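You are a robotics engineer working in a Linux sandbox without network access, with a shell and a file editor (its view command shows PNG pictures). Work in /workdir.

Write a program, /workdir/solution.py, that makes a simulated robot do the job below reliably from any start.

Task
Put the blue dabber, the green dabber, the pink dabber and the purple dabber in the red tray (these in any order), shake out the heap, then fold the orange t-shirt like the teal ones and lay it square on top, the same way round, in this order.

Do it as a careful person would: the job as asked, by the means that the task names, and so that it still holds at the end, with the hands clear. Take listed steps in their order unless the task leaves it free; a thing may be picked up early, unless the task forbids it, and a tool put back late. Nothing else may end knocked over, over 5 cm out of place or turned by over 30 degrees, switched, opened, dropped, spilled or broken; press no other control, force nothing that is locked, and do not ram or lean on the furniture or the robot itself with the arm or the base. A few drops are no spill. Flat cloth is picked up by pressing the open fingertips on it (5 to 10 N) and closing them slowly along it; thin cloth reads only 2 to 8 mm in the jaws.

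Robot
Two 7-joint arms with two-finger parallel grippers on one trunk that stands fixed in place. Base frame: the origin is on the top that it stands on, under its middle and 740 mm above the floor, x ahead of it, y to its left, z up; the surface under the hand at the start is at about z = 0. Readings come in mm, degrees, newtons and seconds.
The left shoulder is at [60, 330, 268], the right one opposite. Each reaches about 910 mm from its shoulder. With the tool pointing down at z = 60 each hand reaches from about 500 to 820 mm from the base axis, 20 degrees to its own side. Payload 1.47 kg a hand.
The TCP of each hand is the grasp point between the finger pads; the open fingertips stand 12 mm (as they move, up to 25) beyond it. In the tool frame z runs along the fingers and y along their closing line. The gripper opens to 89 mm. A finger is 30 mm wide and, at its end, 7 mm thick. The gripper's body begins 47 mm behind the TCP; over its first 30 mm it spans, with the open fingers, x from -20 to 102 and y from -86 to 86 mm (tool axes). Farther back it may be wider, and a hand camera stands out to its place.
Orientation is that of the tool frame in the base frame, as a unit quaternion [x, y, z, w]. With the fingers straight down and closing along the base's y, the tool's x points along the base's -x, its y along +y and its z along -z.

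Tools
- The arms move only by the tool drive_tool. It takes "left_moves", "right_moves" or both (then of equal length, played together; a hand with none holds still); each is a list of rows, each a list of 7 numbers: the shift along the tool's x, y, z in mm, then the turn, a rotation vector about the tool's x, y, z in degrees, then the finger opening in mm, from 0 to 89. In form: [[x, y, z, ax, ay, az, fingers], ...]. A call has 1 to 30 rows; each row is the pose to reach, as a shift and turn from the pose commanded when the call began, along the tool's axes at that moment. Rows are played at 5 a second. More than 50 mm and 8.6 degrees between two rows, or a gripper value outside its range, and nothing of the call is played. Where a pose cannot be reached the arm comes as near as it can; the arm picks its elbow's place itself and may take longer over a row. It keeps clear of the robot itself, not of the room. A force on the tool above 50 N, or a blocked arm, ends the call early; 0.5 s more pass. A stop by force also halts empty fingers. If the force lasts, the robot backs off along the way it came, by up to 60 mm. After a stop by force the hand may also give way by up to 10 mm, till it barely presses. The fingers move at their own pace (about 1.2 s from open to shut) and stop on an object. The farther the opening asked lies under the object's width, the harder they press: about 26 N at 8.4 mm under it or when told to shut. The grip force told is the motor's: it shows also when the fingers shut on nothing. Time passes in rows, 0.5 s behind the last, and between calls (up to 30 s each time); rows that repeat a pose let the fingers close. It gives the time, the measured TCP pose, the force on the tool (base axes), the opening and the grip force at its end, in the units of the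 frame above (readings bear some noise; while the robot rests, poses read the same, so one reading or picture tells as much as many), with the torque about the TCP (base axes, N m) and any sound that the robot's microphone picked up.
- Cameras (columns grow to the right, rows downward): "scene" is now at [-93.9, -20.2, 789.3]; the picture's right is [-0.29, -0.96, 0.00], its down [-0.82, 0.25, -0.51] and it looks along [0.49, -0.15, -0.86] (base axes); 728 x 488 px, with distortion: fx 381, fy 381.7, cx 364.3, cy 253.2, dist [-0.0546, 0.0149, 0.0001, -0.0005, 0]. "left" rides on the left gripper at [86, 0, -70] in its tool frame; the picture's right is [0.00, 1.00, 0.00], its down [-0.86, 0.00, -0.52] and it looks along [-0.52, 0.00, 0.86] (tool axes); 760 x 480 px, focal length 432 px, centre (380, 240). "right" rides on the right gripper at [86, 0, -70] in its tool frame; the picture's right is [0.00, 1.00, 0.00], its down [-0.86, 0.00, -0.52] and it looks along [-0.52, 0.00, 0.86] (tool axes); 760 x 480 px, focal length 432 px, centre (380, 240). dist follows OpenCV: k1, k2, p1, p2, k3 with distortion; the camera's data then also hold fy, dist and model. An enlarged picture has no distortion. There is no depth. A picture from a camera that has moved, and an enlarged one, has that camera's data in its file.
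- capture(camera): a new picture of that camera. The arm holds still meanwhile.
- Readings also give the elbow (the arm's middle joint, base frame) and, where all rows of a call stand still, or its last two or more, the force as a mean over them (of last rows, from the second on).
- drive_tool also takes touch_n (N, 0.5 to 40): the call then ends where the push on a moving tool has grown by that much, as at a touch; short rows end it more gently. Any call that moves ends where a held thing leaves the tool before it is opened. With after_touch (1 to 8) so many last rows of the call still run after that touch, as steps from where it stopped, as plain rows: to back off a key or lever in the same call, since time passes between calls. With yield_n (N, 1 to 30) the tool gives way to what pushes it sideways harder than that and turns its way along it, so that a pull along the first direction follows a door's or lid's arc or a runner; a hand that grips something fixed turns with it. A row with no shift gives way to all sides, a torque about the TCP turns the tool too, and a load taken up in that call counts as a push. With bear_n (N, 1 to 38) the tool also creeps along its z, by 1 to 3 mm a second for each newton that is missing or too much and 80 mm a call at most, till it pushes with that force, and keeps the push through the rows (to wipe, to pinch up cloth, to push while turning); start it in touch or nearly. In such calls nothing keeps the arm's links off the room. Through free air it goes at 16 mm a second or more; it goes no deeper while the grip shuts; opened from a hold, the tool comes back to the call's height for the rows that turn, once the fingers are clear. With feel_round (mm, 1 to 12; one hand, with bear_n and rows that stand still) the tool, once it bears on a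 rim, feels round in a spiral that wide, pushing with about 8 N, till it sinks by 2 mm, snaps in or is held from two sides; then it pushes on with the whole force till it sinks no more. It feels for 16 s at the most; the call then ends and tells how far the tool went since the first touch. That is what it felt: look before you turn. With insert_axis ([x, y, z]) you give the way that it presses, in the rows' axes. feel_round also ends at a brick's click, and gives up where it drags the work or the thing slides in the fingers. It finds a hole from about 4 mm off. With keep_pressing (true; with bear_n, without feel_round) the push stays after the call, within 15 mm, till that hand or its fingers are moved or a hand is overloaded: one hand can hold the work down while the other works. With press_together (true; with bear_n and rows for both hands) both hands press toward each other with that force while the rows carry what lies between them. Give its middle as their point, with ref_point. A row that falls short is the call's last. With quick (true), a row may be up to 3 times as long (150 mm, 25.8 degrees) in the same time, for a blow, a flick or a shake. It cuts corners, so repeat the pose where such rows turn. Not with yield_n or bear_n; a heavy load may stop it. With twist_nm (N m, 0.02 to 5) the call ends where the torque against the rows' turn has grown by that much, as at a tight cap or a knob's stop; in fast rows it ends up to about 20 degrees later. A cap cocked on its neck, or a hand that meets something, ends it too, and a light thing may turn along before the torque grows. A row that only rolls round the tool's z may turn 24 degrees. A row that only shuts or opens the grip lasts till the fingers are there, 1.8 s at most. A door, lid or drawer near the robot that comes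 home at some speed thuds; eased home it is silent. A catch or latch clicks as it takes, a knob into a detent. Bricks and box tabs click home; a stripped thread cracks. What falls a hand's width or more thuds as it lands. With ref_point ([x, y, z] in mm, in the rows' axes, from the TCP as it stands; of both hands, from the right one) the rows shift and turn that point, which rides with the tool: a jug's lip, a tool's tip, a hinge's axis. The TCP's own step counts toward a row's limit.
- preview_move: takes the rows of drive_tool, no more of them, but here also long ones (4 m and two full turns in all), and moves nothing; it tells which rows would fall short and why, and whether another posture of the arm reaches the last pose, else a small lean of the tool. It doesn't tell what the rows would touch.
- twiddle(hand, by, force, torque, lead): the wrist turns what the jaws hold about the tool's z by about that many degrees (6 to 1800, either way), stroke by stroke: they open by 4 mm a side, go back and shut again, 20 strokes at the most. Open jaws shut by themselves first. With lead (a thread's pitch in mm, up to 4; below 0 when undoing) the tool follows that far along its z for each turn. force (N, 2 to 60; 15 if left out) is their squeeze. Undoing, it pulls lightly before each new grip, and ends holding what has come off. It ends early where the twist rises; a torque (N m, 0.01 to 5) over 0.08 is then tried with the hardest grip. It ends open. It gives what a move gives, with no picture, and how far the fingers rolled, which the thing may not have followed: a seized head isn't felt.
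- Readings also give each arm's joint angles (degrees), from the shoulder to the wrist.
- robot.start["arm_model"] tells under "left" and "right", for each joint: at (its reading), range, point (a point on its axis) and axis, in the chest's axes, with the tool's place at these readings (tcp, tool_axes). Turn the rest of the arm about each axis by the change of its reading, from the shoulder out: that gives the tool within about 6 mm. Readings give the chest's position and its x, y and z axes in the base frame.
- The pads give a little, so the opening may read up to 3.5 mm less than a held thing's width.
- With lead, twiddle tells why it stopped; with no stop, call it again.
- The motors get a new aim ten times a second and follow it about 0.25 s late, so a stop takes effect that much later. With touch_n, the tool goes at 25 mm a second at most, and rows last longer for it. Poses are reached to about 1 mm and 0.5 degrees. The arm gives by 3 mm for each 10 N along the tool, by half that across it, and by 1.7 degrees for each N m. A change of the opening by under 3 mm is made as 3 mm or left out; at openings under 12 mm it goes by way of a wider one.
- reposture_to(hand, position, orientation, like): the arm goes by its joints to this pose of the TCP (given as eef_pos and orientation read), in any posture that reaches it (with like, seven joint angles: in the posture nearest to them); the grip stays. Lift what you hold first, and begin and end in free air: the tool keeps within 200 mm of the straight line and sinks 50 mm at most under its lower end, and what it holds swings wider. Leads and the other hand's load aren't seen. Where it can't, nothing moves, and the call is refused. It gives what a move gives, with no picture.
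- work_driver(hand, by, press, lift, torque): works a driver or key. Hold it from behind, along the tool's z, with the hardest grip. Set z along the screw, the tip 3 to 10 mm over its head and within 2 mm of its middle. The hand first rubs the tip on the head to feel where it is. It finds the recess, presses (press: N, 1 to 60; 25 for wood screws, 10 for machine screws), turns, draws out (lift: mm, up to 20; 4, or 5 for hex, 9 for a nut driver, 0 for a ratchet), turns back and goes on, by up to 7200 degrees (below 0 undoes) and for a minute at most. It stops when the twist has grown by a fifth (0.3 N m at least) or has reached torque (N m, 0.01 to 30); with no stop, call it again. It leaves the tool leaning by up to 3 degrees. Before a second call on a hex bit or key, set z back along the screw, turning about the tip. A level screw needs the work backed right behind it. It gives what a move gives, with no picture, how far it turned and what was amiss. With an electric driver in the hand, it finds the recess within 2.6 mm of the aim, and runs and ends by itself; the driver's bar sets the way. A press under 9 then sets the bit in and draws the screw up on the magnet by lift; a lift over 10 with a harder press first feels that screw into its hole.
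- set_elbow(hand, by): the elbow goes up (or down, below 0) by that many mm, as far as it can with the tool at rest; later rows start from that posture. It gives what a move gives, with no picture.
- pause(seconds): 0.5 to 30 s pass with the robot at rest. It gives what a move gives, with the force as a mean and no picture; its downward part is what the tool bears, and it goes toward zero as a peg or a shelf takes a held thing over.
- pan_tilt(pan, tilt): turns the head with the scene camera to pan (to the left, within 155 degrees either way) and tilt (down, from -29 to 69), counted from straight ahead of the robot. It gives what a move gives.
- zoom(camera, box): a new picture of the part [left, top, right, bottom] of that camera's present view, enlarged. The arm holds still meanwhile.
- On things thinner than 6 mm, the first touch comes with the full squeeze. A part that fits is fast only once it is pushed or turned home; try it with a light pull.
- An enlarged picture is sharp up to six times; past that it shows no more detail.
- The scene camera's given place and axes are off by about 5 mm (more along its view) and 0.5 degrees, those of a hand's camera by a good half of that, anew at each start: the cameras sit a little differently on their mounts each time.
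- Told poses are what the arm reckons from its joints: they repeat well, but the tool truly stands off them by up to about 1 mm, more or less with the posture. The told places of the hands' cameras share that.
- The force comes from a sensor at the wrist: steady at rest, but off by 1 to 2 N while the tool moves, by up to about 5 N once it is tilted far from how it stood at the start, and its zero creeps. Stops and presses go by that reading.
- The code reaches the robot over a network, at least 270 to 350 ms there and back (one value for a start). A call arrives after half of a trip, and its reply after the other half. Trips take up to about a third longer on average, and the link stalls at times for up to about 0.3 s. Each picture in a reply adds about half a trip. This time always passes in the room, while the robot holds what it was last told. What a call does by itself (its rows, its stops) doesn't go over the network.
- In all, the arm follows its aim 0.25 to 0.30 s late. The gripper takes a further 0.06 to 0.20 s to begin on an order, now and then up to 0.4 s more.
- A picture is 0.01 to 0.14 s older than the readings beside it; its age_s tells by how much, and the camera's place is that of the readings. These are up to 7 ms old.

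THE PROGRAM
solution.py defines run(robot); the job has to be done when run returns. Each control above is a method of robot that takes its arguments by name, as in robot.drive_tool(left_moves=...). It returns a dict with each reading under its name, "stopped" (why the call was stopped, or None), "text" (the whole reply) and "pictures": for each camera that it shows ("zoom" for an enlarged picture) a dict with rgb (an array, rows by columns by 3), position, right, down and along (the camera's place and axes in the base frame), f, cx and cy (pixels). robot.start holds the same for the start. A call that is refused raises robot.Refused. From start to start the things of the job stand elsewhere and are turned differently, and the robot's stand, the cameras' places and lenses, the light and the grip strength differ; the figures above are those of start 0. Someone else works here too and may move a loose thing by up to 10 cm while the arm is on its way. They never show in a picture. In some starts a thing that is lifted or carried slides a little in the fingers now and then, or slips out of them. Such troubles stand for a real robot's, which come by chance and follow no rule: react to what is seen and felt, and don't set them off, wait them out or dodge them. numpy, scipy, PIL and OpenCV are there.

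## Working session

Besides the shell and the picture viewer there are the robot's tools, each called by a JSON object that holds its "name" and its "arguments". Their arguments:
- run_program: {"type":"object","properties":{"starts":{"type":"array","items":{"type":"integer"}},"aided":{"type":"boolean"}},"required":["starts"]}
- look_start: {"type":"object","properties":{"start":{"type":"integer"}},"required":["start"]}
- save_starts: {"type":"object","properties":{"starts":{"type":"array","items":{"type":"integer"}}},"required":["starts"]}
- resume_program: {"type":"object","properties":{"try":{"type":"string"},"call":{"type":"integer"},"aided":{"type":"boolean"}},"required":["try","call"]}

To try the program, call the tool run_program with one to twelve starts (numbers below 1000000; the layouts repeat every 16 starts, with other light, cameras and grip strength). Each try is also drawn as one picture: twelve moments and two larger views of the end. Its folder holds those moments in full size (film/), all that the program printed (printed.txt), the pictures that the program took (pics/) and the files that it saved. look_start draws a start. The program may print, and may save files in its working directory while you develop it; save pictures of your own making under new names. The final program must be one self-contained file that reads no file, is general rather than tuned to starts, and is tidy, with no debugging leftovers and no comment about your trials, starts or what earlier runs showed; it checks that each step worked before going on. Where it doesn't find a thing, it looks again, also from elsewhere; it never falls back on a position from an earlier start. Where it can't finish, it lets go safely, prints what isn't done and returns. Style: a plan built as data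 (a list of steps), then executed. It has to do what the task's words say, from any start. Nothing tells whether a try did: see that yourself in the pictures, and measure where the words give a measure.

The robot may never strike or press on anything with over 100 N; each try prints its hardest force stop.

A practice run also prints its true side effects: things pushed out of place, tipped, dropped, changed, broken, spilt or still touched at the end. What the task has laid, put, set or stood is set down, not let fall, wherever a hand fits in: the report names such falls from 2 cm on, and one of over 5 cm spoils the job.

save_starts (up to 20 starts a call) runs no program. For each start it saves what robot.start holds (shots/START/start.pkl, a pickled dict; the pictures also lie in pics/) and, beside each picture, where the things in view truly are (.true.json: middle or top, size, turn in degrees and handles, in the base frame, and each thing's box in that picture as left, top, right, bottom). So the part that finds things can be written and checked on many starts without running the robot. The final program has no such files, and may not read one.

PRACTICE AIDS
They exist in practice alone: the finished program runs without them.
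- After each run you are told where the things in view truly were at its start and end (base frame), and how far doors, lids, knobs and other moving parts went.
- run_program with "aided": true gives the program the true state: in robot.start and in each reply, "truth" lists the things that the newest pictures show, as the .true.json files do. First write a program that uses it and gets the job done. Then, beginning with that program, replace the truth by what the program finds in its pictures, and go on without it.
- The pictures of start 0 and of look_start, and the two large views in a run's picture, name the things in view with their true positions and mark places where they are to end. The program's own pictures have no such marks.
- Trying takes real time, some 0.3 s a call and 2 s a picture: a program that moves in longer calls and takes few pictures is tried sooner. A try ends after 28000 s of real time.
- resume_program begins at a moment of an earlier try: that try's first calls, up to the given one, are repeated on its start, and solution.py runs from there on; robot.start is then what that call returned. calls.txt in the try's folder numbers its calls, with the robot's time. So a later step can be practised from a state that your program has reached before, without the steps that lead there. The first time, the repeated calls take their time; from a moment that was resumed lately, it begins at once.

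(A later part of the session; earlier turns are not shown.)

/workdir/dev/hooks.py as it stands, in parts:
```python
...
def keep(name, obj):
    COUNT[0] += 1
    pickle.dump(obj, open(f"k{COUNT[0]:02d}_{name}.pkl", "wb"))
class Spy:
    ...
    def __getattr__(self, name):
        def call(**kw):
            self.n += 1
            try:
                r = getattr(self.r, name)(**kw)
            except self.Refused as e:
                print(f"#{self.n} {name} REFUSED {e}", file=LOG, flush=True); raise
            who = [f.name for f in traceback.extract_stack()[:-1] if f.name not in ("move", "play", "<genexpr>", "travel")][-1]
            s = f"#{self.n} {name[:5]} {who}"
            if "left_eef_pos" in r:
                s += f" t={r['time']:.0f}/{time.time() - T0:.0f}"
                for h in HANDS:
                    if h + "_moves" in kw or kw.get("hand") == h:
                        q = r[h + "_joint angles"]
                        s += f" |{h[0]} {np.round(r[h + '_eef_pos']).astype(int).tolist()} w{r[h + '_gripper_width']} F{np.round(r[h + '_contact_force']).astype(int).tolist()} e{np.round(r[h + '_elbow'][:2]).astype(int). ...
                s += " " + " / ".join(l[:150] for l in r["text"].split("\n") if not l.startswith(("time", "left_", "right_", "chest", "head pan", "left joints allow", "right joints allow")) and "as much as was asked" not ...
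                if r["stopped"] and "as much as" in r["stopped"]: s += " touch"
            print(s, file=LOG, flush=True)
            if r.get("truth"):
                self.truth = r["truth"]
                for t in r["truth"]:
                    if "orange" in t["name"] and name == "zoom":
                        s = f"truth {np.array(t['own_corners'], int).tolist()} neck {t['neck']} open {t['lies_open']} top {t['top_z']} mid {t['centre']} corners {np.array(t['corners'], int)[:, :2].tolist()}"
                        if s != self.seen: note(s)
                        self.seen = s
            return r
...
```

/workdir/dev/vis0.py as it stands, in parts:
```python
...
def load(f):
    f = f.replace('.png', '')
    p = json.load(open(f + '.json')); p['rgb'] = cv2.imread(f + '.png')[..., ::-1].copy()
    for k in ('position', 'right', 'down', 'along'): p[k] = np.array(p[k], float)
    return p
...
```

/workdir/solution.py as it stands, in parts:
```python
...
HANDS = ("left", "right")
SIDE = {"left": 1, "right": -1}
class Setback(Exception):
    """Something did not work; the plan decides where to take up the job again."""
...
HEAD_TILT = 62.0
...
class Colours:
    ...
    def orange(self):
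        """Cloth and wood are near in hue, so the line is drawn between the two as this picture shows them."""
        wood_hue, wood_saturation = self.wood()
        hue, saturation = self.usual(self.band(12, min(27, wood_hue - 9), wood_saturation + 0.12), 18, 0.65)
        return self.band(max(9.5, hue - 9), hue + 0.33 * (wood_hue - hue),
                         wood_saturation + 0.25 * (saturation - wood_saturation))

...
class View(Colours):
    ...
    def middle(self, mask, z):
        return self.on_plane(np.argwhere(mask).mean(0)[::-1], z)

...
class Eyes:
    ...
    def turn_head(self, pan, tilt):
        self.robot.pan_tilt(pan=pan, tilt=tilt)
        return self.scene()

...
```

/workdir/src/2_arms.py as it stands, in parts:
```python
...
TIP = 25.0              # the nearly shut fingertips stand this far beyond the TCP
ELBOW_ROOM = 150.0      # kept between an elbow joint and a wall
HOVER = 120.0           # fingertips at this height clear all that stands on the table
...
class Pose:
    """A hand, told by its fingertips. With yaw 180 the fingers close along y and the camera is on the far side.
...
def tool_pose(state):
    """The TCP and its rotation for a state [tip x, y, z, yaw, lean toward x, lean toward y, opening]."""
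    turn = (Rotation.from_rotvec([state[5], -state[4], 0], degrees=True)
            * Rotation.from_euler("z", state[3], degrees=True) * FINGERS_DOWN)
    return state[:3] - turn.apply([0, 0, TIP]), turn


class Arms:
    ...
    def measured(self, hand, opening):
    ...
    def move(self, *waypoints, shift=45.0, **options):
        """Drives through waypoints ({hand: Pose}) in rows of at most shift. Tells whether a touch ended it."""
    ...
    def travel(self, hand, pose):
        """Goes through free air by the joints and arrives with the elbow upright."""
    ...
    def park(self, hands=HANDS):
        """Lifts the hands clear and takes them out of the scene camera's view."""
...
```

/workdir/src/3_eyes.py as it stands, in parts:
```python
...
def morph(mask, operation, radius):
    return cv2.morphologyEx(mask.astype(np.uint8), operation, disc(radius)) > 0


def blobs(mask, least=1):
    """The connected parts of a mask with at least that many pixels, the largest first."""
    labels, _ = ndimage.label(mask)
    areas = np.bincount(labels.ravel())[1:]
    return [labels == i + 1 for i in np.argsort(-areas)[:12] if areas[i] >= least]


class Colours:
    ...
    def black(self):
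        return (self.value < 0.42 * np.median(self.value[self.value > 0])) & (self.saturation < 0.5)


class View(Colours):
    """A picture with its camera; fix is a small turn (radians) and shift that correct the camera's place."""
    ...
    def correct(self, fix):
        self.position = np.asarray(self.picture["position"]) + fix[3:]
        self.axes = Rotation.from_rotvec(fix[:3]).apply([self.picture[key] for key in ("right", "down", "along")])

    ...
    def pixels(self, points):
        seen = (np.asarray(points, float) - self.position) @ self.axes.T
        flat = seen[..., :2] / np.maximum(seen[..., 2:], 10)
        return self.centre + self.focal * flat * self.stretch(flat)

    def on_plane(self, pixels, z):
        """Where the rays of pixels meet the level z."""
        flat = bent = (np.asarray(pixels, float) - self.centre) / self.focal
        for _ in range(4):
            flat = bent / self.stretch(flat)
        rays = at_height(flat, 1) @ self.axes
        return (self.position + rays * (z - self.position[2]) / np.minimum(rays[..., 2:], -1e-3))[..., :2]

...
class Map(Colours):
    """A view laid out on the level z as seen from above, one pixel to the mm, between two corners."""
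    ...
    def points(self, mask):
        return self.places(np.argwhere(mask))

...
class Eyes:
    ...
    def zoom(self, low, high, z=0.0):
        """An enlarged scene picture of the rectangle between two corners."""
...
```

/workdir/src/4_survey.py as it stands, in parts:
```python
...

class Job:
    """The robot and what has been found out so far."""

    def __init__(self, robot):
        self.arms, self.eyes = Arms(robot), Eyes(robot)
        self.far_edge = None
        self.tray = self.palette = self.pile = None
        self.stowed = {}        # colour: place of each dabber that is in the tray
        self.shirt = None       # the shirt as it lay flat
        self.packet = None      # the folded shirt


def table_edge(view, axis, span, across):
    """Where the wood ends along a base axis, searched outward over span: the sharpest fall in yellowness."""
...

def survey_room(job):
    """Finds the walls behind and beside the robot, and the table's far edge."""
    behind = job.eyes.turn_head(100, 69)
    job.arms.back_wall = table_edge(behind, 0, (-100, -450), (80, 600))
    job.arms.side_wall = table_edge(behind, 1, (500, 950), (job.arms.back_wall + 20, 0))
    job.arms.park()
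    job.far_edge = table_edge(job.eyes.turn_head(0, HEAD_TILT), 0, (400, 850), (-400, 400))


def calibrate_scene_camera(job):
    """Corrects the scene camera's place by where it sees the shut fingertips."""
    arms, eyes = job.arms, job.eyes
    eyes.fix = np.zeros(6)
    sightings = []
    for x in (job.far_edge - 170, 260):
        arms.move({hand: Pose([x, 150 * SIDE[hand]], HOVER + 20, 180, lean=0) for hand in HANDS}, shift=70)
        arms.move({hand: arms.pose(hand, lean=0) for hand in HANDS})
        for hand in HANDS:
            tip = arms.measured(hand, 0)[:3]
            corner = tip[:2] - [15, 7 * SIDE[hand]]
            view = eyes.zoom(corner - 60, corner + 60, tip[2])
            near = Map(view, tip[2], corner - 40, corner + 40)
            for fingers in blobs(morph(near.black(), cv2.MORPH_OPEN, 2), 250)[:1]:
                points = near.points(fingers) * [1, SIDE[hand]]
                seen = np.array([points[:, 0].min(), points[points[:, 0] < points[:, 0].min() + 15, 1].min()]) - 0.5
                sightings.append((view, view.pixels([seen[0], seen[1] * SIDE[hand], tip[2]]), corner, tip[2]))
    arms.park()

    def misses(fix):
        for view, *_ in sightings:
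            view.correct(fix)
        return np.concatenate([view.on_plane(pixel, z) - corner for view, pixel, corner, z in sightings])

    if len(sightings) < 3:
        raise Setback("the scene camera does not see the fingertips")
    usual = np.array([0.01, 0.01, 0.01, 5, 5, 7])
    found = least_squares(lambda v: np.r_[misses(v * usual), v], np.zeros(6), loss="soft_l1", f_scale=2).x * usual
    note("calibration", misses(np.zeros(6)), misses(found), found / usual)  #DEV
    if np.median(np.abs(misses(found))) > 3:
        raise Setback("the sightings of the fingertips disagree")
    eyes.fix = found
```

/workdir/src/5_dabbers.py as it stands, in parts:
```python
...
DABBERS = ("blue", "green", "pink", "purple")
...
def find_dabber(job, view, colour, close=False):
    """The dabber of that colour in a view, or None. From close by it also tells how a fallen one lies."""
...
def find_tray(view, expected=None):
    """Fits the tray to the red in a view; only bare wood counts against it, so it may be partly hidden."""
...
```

```bash
cd /workdir; for f in p6 p7; do echo "#### $f"; cat dev/$f.py; done; cat dev/vis0.py dev/sheet.py; ls runs/011_start3 runs/011_start3/pics runs/006_start0 runs/006_start0/pics
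```

```text
#### p6

def run(robot):
    a = Arms(robot)
    e = {"left": np.array([508., 20]), "right": np.array([502., -116])}
    edge_pinch(a, e, {h: unit(0) for h in e}, {"left": 270, "right": 90}, {h: 26 for h in e})
    p0 = {h: a.pos(h)[:2] for h in e}
    land = {"left": np.array([108., 33]), "right": np.array([112., -106])}
    ways = []
    for t in np.linspace(0, np.pi, 15)[1:]:
        k = (1 - np.cos(t)) / 2
        ways.append({h: tip(p0[h] + (land[h] - p0[h]) * k, 3 + 18 * t / np.pi + 140 * np.sin(t), facing(180 + s * (90 - 30 * k))) for h, s in SIDE.items()})
    a.move(*ways, step=45); show(a, "over")
    for h in HANDS: a.robot.capture(camera=h)
    a.move({h: tip(land[h] - [6, 0], 22, a.rot(h), 24) for h in e}, hold=2); show(a, "open")
    a.move({h: tip(land[h] - [30, 0], 24, a.rot(h), 24) for h in e}, {h: tip(land[h] - [35, 0], 80, a.rot(h), 24) for h in e}, step=15); show(a, "swept")
    for h in HANDS: a.robot.capture(camera=h)
    park(a); show(a, "parked")
    zoom(a)
    a.move({"right": ([230, -30, 170], facing(180, 10, 0), 89)}, step=80, turn=18, quick=True)
    robot.capture(camera="right")
    a.move({"right": ([400, -360, 280], facing(180))}, step=80, turn=18, quick=True)
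#### p7

def run(robot):
    a = Arms(robot)
    for h, s in SIDE.items():
        a.note(a.robot.reposture_to(hand=h, position=[400, s * 300, 250], orientation=list(facing(180).as_quat()), like=[0, 0, 0, 100, 0, 80, 0]))
    show(a, "home")
    g = {"left": np.array([124., 26]), "right": np.array([124., -98])}
    out = {h: unit(180 - s * 20) for h, s in SIDE.items()}
    off = {h: 180 + s * 70 for h, s in SIDE.items()}
    edge_pinch(a, g, out, off, {h: 0 for h in g}, w0=60, z=40, force=9)
    for h in HANDS: a.robot.capture(camera=h)
    c0, sp = np.array([124., -36]), 126
    def both(c, th, z, w=None):
        return {h: auto(h, np.array(c) + s * sp / 2 * unit(th + 90), z, th + off[h], w) for h, s in SIDE.items()}
    a.move(both(c0 + [5, 0], 0, 40), both(c0 + [50, 0], 0, 120), both(c0 + [140, 0], 0, 190), both(c0 + [160, 0], 0, 250)); show(a, "up")
    a.robot.capture(camera="scene")
    P, th = np.array([365., 315]), 28
    f = unit(th)
    a.move(*[both(*k) for k in arc((c0 + [160, 0], 0, 250), (P + 110 * f, th, 240))]); show(a, "there")
    a.robot.capture(camera="scene")
    a.move(*[both(P + (110 - 161 * np.sin(t)) * f, th, 46 + 150 * np.cos(t)) for t in np.linspace(0, np.pi / 2, 10)]); show(a, "laid")
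    for h in HANDS: a.robot.capture(camera=h)
    def opened(w, z):
        return {h: auto(h, P - 51 * f + s * sp / 2 * unit(th + 90) + (w - 10) / 2 * unit(th + 180 - s * 20), z, th + off[h], w) for h, s in SIDE.items()}
    a.move(opened(24, 46), opened(36, 46), opened(48, 46), opened(60, 46), opened(60, 46), opened(60, 70), opened(60, 150)); show(a, "open")
    a.move({"right": ([400, -300, 250], facing(180)), "left": ([*(P + 20 * f), 230], facing(180 + th, 20, th), 89)}, step=80, turn=18, quick=True)
    a.robot.capture(camera="left")
    a.move({"left": ([450, 40, 100], facing(90, 35, 110))}, step=80, turn=18, quick=True); show(a, "side")
    a.robot.capture(camera="left")
    log(shirt(a.last))
import json, cv2, numpy as np
def load(f):
    f = f.replace('.png', '')
    p = json.load(open(f + '.json')); p['rgb'] = cv2.imread(f + '.png')[..., ::-1].copy()
    for k in ('position', 'right', 'down', 'along'): p[k] = np.array(p[k], float)
    return p
def project(p, X):
    d = np.asarray(X, float) - p['position']
    z = d @ p['along']; x = d @ p['right'] / z; y = d @ p['down'] / z
    if p.get('dist') is not None:
        k1, k2, p1, p2, k3 = p['dist']; r2 = x * x + y * y; s = 1 + k1 * r2 + k2 * r2 ** 2 + k3 * r2 ** 3
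        x, y = x * s + 2 * p1 * x * y + p2 * (r2 + 2 * x * x), y * s + p1 * (r2 + 2 * y * y) + 2 * p2 * x * y
    return np.stack([p['cx'] + p['f'] * x, p['cy'] + p.get('fy', p['f']) * y], -1)
def top(p, z=0, x0=620, x1=40, y0=330, y1=-330, s=1.5, grid=True):
    X, Y = np.meshgrid(np.arange(x0, x1, -1 / s), np.arange(y0, y1, -1 / s), indexing='ij')
    uv = project(p, np.stack([X, Y, X * 0 + z], -1)).astype(np.float32) - 0.5
    im = cv2.remap(p['rgb'], uv[..., 0], uv[..., 1], cv2.INTER_CUBIC)
    if grid:
        for x in range(0, 800, 50):
            for y in range(-700, 700, 50):
                c = (int((y0 - y) * s), int((x0 - x) * s))
                cv2.circle(im, c, 1, (0, 0, 255), -1)
                if x % 100 == 0 and y % 100 == 0: cv2.putText(im, f'{x},{y}', c, 0, 0.33, (0, 0, 160), 1)
    return im
def save(n, im): cv2.imwrite(f'/workdir/pics/{n}.png', im[..., ::-1] if im.ndim == 3 else im)
import sys, glob, cv2, numpy as np
# usage: sheet.py out cols width files...
out, cols, w = sys.argv[1], int(sys.argv[2]), int(sys.argv[3])
ims = []
for f in sys.argv[4:]:
    im = cv2.imread(f)
    im = cv2.resize(im, (w, int(im.shape[0] * w / im.shape[1])), interpolation=cv2.INTER_AREA)
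    p = f.split('/')
    lab = ([q for q in p if 'start' in q] or [''])[0].replace('_start', '/') + ' ' + p[-1][:-4]
    cv2.putText(im, lab, (3, 14), 0, 0.45, (0, 0, 0), 3); cv2.putText(im, lab, (3, 14), 0, 0.45, (255, 255, 255), 1)
    ims.append(im)
h = max(i.shape[0] for i in ims)
rows = (len(ims) + cols - 1) // cols
S = np.zeros((rows * h, cols * w, 3), np.uint8)
for k, im in enumerate(ims):
    S[(k // cols) * h:(k // cols) * h + im.shape[0], (k % cols) * w:(k % cols + 1) * w] = im
cv2.imwrite('/workdir/pics/' + out + '.png', S)
runs/006_start0:
calls.txt
film
film.png
log.txt
pics
printed.txt
solution.py

runs/006_start0/pics:
000_left.json
000_left.png
000_right.json
000_right.png
000_scene.json
000_scene.png
005_zoom.json
005_zoom.png
021_zoom.json
021_zoom.png
030_scene.json
030_scene.png
032_scene.json
032_scene.png
038_zoom.json
038_zoom.png
040_right.json
040_right.png

runs/011_start3:
calls.txt
film
film.png
k01_fix.pkl
log.txt
pics
printed.txt
solution.py

runs/011_start3/pics:
000_left.json
000_left.png
000_right.json
000_right.png
000_scene.json
000_scene.png
002_scene.json
002_scene.png
007_scene.json
007_scene.png
010_zoom.json
010_zoom.png
011_zoom.json
011_zoom.png
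015_zoom.json
015_zoom.png
016_zoom.json
016_zoom.png
020_zoom.json
020_zoom.png
021_zoom.json
021_zoom.png
024_right.json
024_right.png
032_right.json
032_right.png
039_zoom.json
039_zoom.png
041_zoom.json
041_zoom.png
043_right.json
043_right.png
051_right.json
051_right.png
059_zoom.json
059_zoom.png
060_zoom.json
060_zoom.png
063_right.json
063_right.png
071_right.json
071_right.png
078_zoom.json
078_zoom.png
079_zoom.json
079_zoom.png
082_right.json
082_right.png
089_right.json
089_right.png
097_zoom.json
097_zoom.png
098_zoom.json
098_zoom.png
099_zoom.json
099_zoom.png
101_left.json
101_left.png
104_left.json
104_left.png
106_left.json
106_left.png
108_zoom.json
108_zoom.png
```

```bash
cd /workdir; python3 dev/sheet.py a 3 620 runs/006_start0/pics/{000_scene,005_zoom,021_zoom,032_scene,038_zoom,040_right}.png; python3 dev/sheet.py b 4 460 runs/011_start3/pics/{010,011,015,016}_zoom.png runs/011_start3/pics/{101,104,106}_left.png runs/011_start3/pics/108_zoom.png; cat runs/011_start3/log.txt | head -24 | cut -c1-260
```

```text
#1 pan_t turn_head t=2/1 the head leant on something, up to 161 N / hardest press of base, trunk or arm so far: 159 N / stops so far: 1 / stopped: the robot was blocked; the commanded pose is now the measured one
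#2 captu scene
#3 repos park t=6/6 |l [430,380,295] w88.8 F[0,0,0] e[7,327] j-2,-7 the head leant on something, up to 24 N / hardest press of base, trunk or arm so far: 159 N / stops so far: 1
#4 repos park t=10/9 |r [430,-380,295] w88.8 F[1,0,0] e[8,-320] j2,-8 hardest press of base, trunk or arm so far: 159 N / stops so far: 1
#5 pan_t turn_head t=12/10 hardest press of base, trunk or arm so far: 159 N / stops so far: 1
#6 captu scene
    room -192.0 680.0 652.0
#7 drive calibrate_scene_camera t=15/13 |l [482,150,165] w0.0 F[0,0,0] e[120,308] j17,24 |r [482,-150,166] w4.0 F[0,0,0] e[121,-309] j20,24 hardest press of base, trunk or arm so far: 159 N / stops so far: 1
#8 drive calibrate_scene_camera t=16/14 |l [482,150,164] w0.0 F[0,0,0] e[120,308] j17,24 |r [482,-150,165] w0.0 F[0,0,0] e[120,-309] j20,24 hardest press of base, trunk or arm so far: 159 N / stops so far: 1
#9 zoom zoom
    truth [[331, -35, 2], [395, -30, 2], [446, -134, 1], [348, 41, 1]] neck [494.0, -54.0, 2.0] open 0.2 top 116.0 mid [405.0, -37.0, 33.0] corners [[500, -90], [402, 54], [300, 26], [391, -144]]
#10 zoom zoom
#11 drive calibrate_scene_camera t=20/18 |l [260,150,165] w0.0 F[0,0,0] e[-91,359] j23,27 |r [260,-150,164] w0.0 F[0,0,-1] e[-91,-360] j23,28 hardest press of base, trunk or arm so far: 159 N / stops so far: 1
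#12 drive calibrate_scene_camera t=22/20 |l [260,150,165] w0.0 F[0,0,0] e[-91,359] j23,27 |r [260,-150,165] w0.0 F[0,0,-1] e[-91,-359] j23,28 hardest press of base, trunk or arm so far: 159 N / stops so far: 1
#13 zoom zoom
#14 zoom zoom
#15 repos park t=25/24 |l [430,379,294] w0.0 F[0,0,0] e[7,324] j-0,-8 hardest press of base, trunk or arm so far: 159 N / stops so far: 1
#16 repos park t=27/26 |r [430,-382,295] w0.0 F[0,0,-1] e[7,-324] j-1,-8 hardest press of base, trunk or arm so far: 159 N / stops so far: 1
    calibration [-2.   0.5 -5.5  0.1  0.3 -3.8 -2.6  6.6] [-0.   2.1 -0.2 -1.9  0.3 -3.5 -0.   3. ] [-0.6  0.4  0.7 -0.1 -0.   1.5]
#17 zoom zoom
    tray [ 301.7 -339.8   17. ]
#18 zoom zoom
    dabber blue [(np.float64(0.91), Dabber(xy=array([ 569.5, -489.4]), lying=None))]
#19 repos pick_dabber t=31/30 |r [576,-491,134] w0.0 F[1,1,0] e[243,-386] j-1,-0 hardest press of base, trunk or arm so far: 159 N / stops so far: 1
```

View /workdir/pics/a.png

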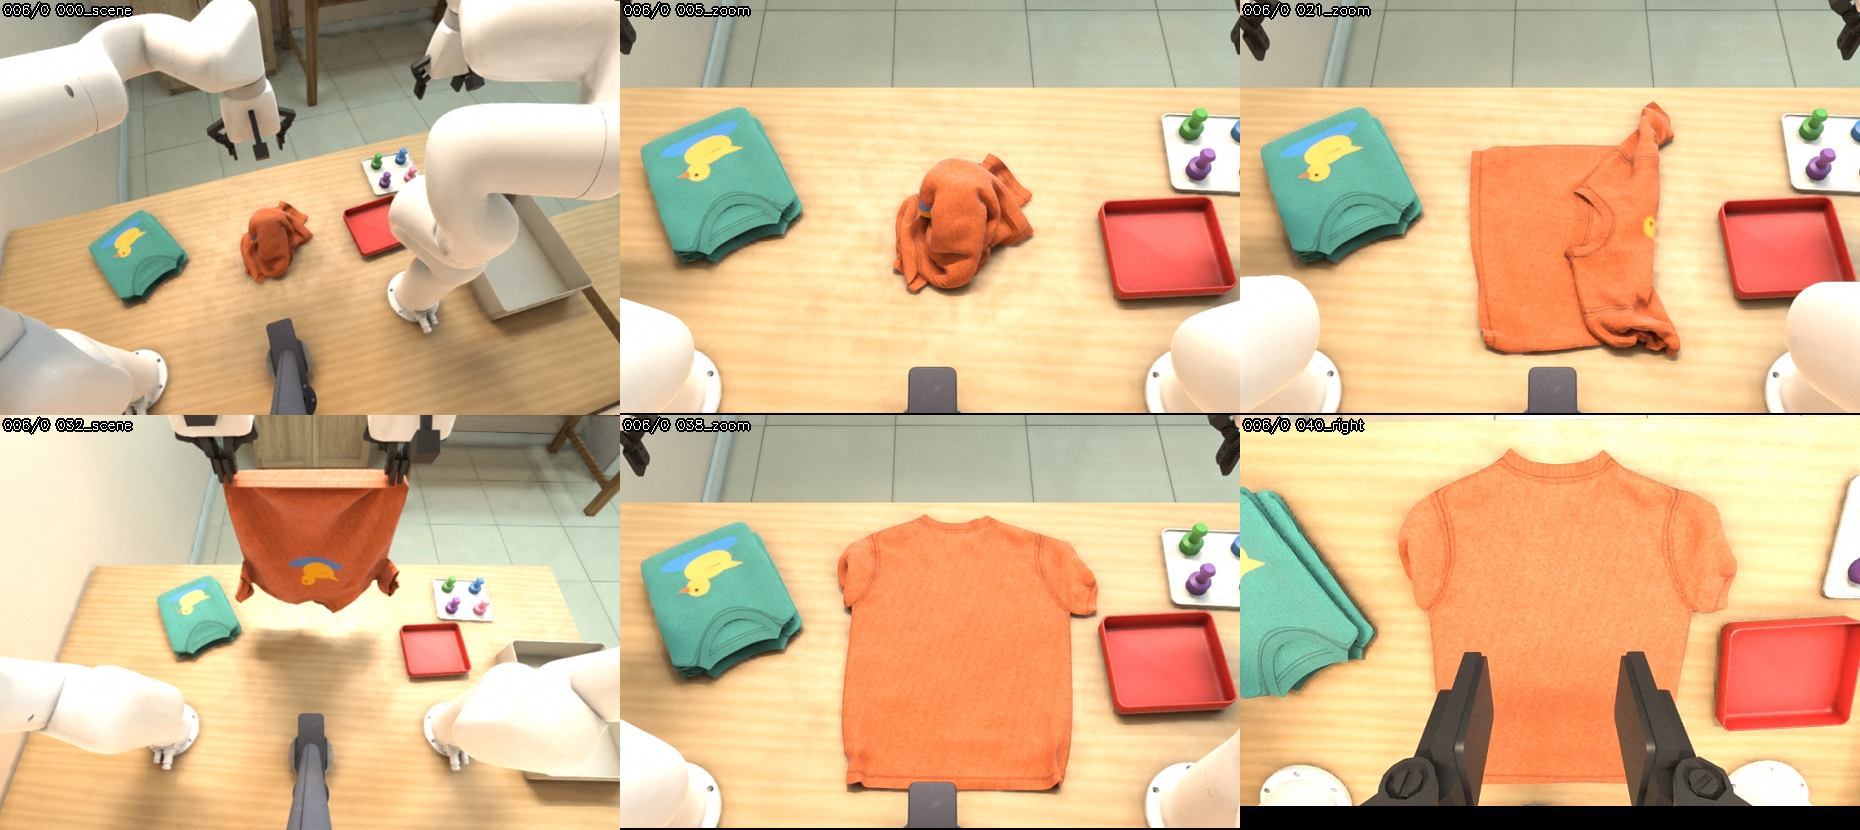

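View /workdir/pics/b.png

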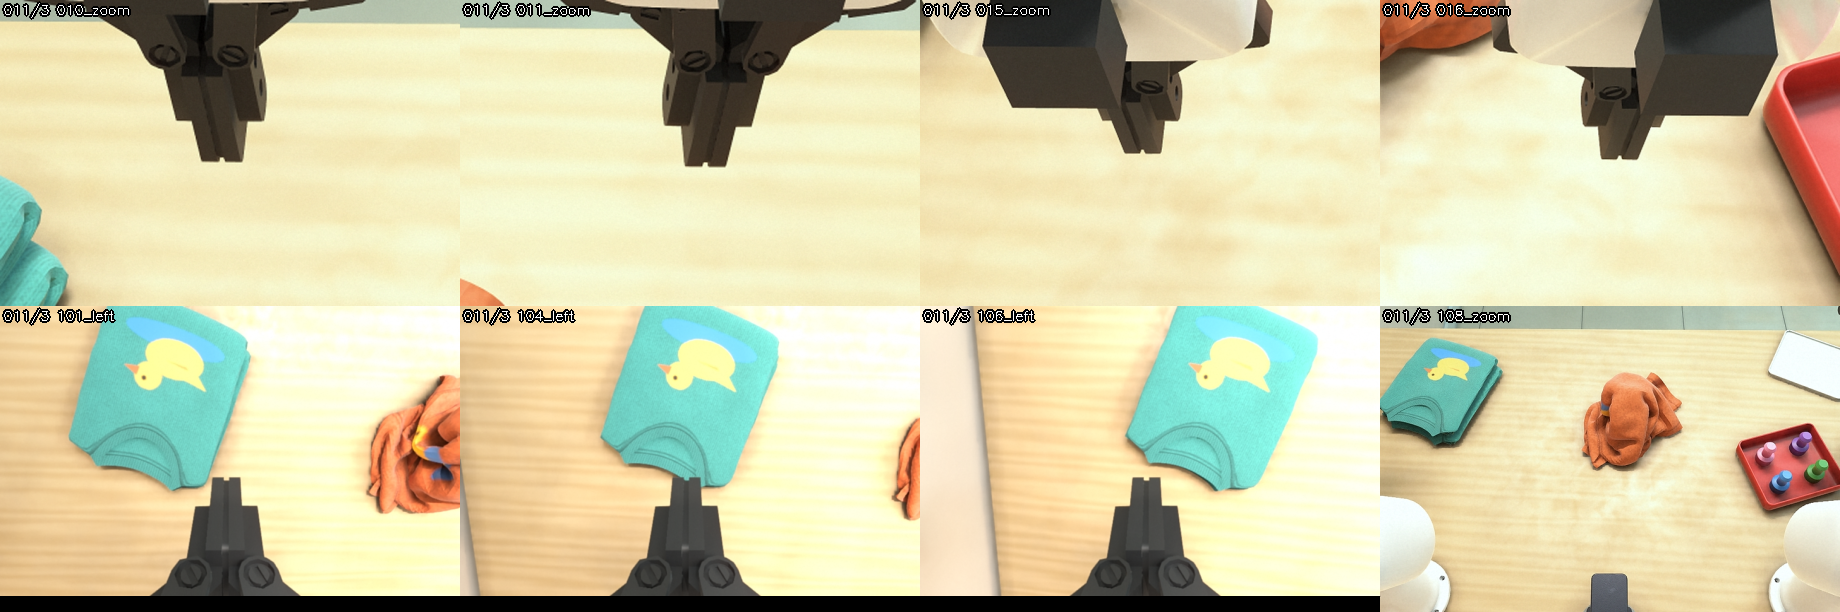

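```bash
cd /workdir; python3 - <<'E'
import json
t=json.load(open('shots/3/pics/000_scene.true.json')) if __import__('os').path.exists('shots/3/pics/000_scene.true.json') else None
import glob
print(glob.glob('shots/3/**',recursive=True))
for f in glob.glob('shots/3/**/*scene*.true.json',recursive=True):
    for o in json.load(open(f)): print(json.dumps(o)[:700])
E
grep -E "dabber |tray" runs/011_start3/log.txt | grep -v "#" | head -20
```

```text
['shots/3/', 'shots/3/start.pkl', 'shots/3/pics', 'shots/3/pics/000_scene.png', 'shots/3/pics/000_left.json', 'shots/3/pics/000_left.png', 'shots/3/pics/000_scene.json', 'shots/3/pics/000_scene.true.json', 'shots/3/pics/000_right.true.json', 'shots/3/pics/000_right.png', 'shots/3/pics/000_left.true.json', 'shots/3/pics/000_right.json']
"time_s"
"things"
    tray [ 301.7 -339.8   17. ]
    dabber blue [(np.float64(0.91), Dabber(xy=array([ 569.5, -489.4]), lying=None))]
    dabber blue [(np.float64(0.96), Dabber(xy=array([ 570.5, -488.8]), lying=None))]
    tray [ 303.4 -337.4   17. ]
    tray [ 301.3 -339.5   18. ]
    dabber green [(np.float64(0.89), Dabber(xy=array([ 604. , -416.2]), lying=None))]
    dabber green [(np.float64(0.94), Dabber(xy=array([ 606.3, -417.3]), lying=None))]
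    tray [ 302. -338.   17.]
    tray [ 301.6 -339.7   17. ]
    dabber pink [(np.float64(0.89), Dabber(xy=array([ 504.4, -455.7]), lying=None))]
    dabber pink [(np.float64(0.95), Dabber(xy=array([ 506. , -456.5]), lying=None))]
    dabber pink [(np.float64(0.1), Dabber(xy=array([ 194.6, -298. ]), lying=None)), (np.float64(0.04), Dabber(xy=array([ 190.9, -306.4]), lying=np.float64(-16.0))), (np.float64(0.04), Dabber(xy=array([ 207.4, -298.2]), lying=np.float64(64.0))), (np.float64(0.05), Dabber(xy=array([ 201.4, -313.2]), lying=np.float64(160.0))), (np.float64(0.05), Dabber(xy=array([ 195.9, -303.4]), lying=np.float64(156.0))), (np.float64(0.04), Dabber(xy=array([ 226.4, -296.6]), lying=np.float64(248.0))), (np.float64(0.04), Dabber(xy=array([ 174.4, -288.6]), lying=np.float64(332.0)))]
    tray [ 300.6 -338.7   18. ]
    tray [ 301.  -339.4   17. ]
    dabber purple [(np.float64(0.89), Dabber(xy=array([ 540.3, -385.2]), lying=None))]
    dabber purple [(np.float64(0.09), Dabber(xy=array([ 250.8, -293.1]), lying=None))]
    dabber purple [(np.float64(0.94), Dabber(xy=array([ 540.6, -385. ]), lying=None))]
    tray [ 299.7 -339.4   17. ]
    tray [ 301.4 -339.7   17. ]
    dabber blue [(np.float64(0.71), Dabber(xy=array([ 265.5, -318.4]), lying=None))]
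```

```bash
cd /workdir; python3 - <<'E'
import json
for o in json.load(open('shots/3/pics/000_scene.true.json'))['things']: print(json.dumps(o)[:420])
E
cat > dev/lib.py <<'E'
# loads the src modules for offline tests
import glob, json, os, sys, cv2, numpy as np
sys.path.insert(0, '/workdir/dev')
for f in sorted(glob.glob('/workdir/src/[0-9]*.py')):
    exec(compile(open(f).read(), f, 'exec'))
from vis0 import load, save, top
np.set_printoptions(suppress=True, precision=1, linewidth=220)
QUIET = [False]
def note(*x):
    if not QUIET[0]: print("   ", *x)
DRAWN = []
def draw(name, m, mask=None, lines=(), dots=(), text=""):
    im = np.ascontiguousarray(m.rgb[..., ::-1])
    if mask is not None:
        cs, _ = cv2.findContours(mask.astype(np.uint8), cv2.RETR_LIST, cv2.CHAIN_APPROX_NONE)
        cv2.drawContours(im, cs, -1, (0, 160, 0), 1)
    for l in lines:
        cv2.polylines(im, [np.round((m.high - np.array(l))[:, ::-1]).astype(np.int32)], True, (255, 0, 0), 1)
    for k, d in enumerate(dots):
        cv2.circle(im, tuple(int(v) for v in (m.high - d)[::-1]), 4, (255, 0, 255) if k else (0, 0, 0), -1)
    cv2.putText(im, text, (3, im.shape[0] - 8), 0, 0.6, (0, 0, 0), 2)
    DRAWN.append(im)
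def sheet(name, cols, w, ims=None):
    ims = [cv2.resize(i, (w, int(i.shape[0] * w / i.shape[1])), interpolation=cv2.INTER_AREA) for i in (ims or DRAWN)]
    h = max(i.shape[0] for i in ims); rows = (len(ims) + cols - 1) // cols
    S = np.zeros((rows * h, cols * w, 3), np.uint8)
    for k, im in enumerate(ims): S[(k // cols) * h:(k // cols) * h + im.shape[0], (k % cols) * w:(k % cols + 1) * w] = im
    cv2.imwrite(f'/workdir/pics/{name}.png', S); DRAWN.clear()
def truth(n):
    out = {}
    for f in glob.glob(f'/workdir/shots/{n % 16}/pics/*.true.json'):
        for o in json.load(open(f))['things']: out[o['name']] = o
    return out
E
cat > /tmp/c.py <<'E'
exec(open('/workdir/dev/lib.py').read())
QUIET[0]=True
for n,fe in ((3,652),(10,610)):
    fs=sorted(glob.glob(f'runs/011_start{n}/pics/*zoom.png'))
    T=truth(n)
    S=[]
    for f,(x,s) in zip(fs,[(fe-170,1),(fe-170,-1),(260,1),(260,-1)]):
        v=View(load(f)); c=np.array([x-15,150*s]); z=140
        m=Map(v,z,c-40,c+40)
        b=blobs(morph(m.black(),cv2.MORPH_OPEN,1),250)[0]
        P=m.points(b); x0=P[:,0].min(); e=P[P[:,0]<x0+3]
        seen=np.array([x0-0.5,(e[:,1].min()+e[:,1].max())/2]); print(seen-c, np.ptp(e[:,1]))
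        S.append((v,v.pixels([*seen,z]),c,z))
    def misses(fix):
        for v,*_ in S: v.correct(fix)
        return np.concatenate([v.on_plane(p,z)-c for v,p,c,z in S])
    usual=np.array([.01,.01,.01,5,5,7])
    fix=least_squares(lambda v: np.r_[misses(v*usual)/0.7,v],np.zeros(6)).x*usual
    print(misses(fix),fix/usual)
    class J: far_edge=fe
    for fx in (np.zeros(6),fix):
        v=View(load(fs[5]),fx)
        print([ (find_dabber(J,v,c).xy-np.array([o for k,o in T.items() if c in k and 'dab' in k][0]['centre'][:2])) for c in DABBERS if any(c in k and 'dab' in k for k in T)], find_tray(v).origin-[o for k,o in T.items() if 'red' in k][0]['centre'][:2])
E
python3 /tmp/c.py
```

```text
{"name": "dabber", "centre": [572.0, -489.0, 31.0], "size": [33.0, 33.0, 53.0], "yaw": -117.0, "tilt": 0, "foot_top_z": [4.0, 57.0], "box": [460, 185, 472, 201]}
{"name": "red tray", "top": [303.0, -338.0, 4.0], "size": [148.0, 128.0], "yaw": 107.0}
{"name": "dabber", "centre": [608.0, -417.0, 31.0], "size": [33.0, 33.0, 53.0], "yaw": -117.0, "tilt": 0, "foot_top_z": [4.0, 57.0], "box": [437, 179, 448, 195]}
{"name": "dabber", "centre": [508.0, -457.0, 31.0], "size": [33.0, 33.0, 53.0], "yaw": -117.0, "tilt": 0, "foot_top_z": [4.0, 57.0], "box": [457, 200, 470, 216]}
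{"name": "dabber", "centre": [544.0, -385.0, 31.0], "size": [33.0, 33.0, 53.0], "yaw": -117.0, "tilt": 0, "foot_top_z": [4.0, 57.0], "box": [434, 195, 445, 211]}
{"name": "orange t-shirt", "centre": [405.0, -37.0, 33.0], "corners": [[500.0, -90.0, 30.0], [402.0, 54.0, 4.0], [300.0, 26.0, 4.0], [391.0, -144.0, 8.0]], "top_z": 116.0, "own_corners": [[331.0, -35.0, 2.0], [395.0, -30.0, 2.0], [446.0, -134.0, 1.0], [348.0, 41.0, 1.0]], "lies_open": 0.2, "neck": [494.0, -54.0, 2.0], "box": [310, 223, 377, 294]}
{"name": "red tray", "centre": [303.0, -338.0, 15.0], "size": [160.0, 140.0, 30.0], "yaw": 107.0, "tilt": 0, "foot_top_z": [0.0, 30.0], "box": [414, 241, 480, 303]}
{"name": "white palette", "centre": [558.0, -437.0, 5.0], "size": [160.0, 140.0, 9.0], "yaw": 63.0, "tilt": 0, "foot_top_z": [0.0, 9.0], "box": [425, 183, 477, 223]}
{"name": "grey shirt tray", "centre": [220.0, -600.0, 43.0], "size": [240.0, 310.0, 85.0], "yaw": 88.0, "tilt": 0, "foot_top_z": [0.0, 85.0], "box": [487, 223, 602, 275]}
[-3.5 -1. ] 10
[-5.5  1.5] 11
[0.5 1. ] 12
[-2.5  2.5] 11
[-0.6  0.  -0.  -0.1  0.7  0.3 -0.  -0.1] [-0.3 -0.8  0.6 -1.1 -0.4  0.2]
[] [-6.   4.8]
[] [0.1 0.8]
[4.5 7.5] 11
[1.5 2.5] 11
[3.5 9.5] 11
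[-0.5  3.5] 11
[-0.7  0.1  0.1 -0.3  0.7  0.6 -0.1 -0.3] [-0.7 -0.6  0.7  0.1 -0.8 -1.9]
[] [-4.4  5.1]
[] [-0.9  0.6]
```

```bash
cd /workdir; python3 - <<'E'
import re
s=open('src/4_survey.py').read()
i=s.index('def survey_room')
s=s[:i]+'''def survey_room(job):
    """Finds the table's far edge, and the walls that stand at its back and left edges."""
    job.arms.park()
    view = job.eyes.turn_head(0, HEAD_TILT)
    job.far_edge = table_edge(view, 0, (400, 850), (-400, 400))
    job.arms.back_wall = job.far_edge - TABLE_DEPTH
    job.arms.side_wall = table_edge(view, 1, (560, 950), (job.far_edge - 300, job.far_edge - 20))


def calibrate_scene_camera(job):
    """Corrects the scene camera's place by where it sees the near edge of the shut fingertips."""
    arms, eyes = job.arms, job.eyes
    eyes.fix = np.zeros(6)
    sightings = []
    for x in (280, job.far_edge - 150):
        above = {hand: Pose([x, 130 * SIDE[hand]], HOVER + 20, 180) for hand in HANDS}
        arms.move(above, above, above, shift=70)
        for hand in HANDS:
            state = arms.measured(hand, 0)
            edge = state[:3] - tool_pose(state)[1].apply([FINGER_WIDTH / 2, 0, 0])
            view = eyes.zoom(edge[:2] - 60, edge[:2] + 60, edge[2])
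            near = Map(view, edge[2], edge[:2] - 40, edge[:2] + 40)
            for fingers in blobs(morph(near.black(), cv2.MORPH_OPEN, 1), 250)[:1]:
                points = near.points(fingers)
                end = points[points[:, 0] < points[:, 0].min() + 3]
                seen = [end[:, 0].min() - 0.5, (end[:, 1].min() + end[:, 1].max()) / 2, edge[2]]
                sightings.append((view, view.pixels(seen), edge))

    def misses(fix):
        for view, *_ in sightings:
            view.correct(fix)
        return np.concatenate([view.on_plane(pixel, edge[2]) - edge[:2] for view, pixel, edge in sightings])

    if len(sightings) < 3:
        raise Setback("the scene camera does not see the fingertips")
    usual = np.array([0.01, 0.01, 0.01, 5, 5, 7])
    found = least_squares(lambda v: np.r_[misses(v * usual), v], np.zeros(6), loss="soft_l1", f_scale=2).x * usual
    note("calibration", misses(np.zeros(6)), misses(found), found / usual)  #DEV
    if np.median(np.abs(misses(found))) > 3:
        raise Setback("the sightings of the fingertips disagree")
    eyes.fix = found
    survey_room(job)
'''
s=s.replace('''class Job:''','''TABLE_DEPTH = 850.0


class Job:''')
open('src/4_survey.py','w').write(s)
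s=open('src/2_arms.py').read()
s=s.replace('''ELBOW_ROOM = 150.0 ''','''FINGER_WIDTH = 30.0
ELBOW_ROOM = 150.0 ''')
open('src/2_arms.py','w').write(s)
s=open('dev/hooks.py').read()
s=s.replace('"right joints allow"))','"right joints allow", "hardest press", "stops so far"))')
open('dev/hooks.py','w').write(s)
E
cat > dev/t2.py <<'E'

def run(robot):
    robot = Spy(robot)
    job = Job(robot)
    survey_room(job); note("room", job.arms.back_wall, job.arms.side_wall, job.far_edge)
    calibrate_scene_camera(job); keep("fix", (job.eyes.fix, job.far_edge)); note("room", job.arms.back_wall, job.arms.side_wall, job.far_edge)
    job.eyes.zoom((150, 80), (job.far_edge, 560))
    job.eyes.zoom((100, -620), (job.far_edge, -100))
    v = job.eyes.zoom((60, -380), (job.far_edge + 20, 380))
    c = v.middle(blobs(v.orange())[0], 30)
    job.eyes.zoom(c - 160, c + 160)
    job.arms.travel("right", Pose(c + [-60, 0], 270, 180, lean=10)); job.eyes.hand("right")
E
cat > build.sh <<'E'
#!/bin/bash
# build.sh dev/tN.py : development build
cd /workdir; cat src/[0-9]*.py dev/hooks.py "$@" > solution.py; python3 -m py_compile solution.py
E
chmod +x build.sh; ./build.sh dev/t2.py
```

```text
(no output)
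```

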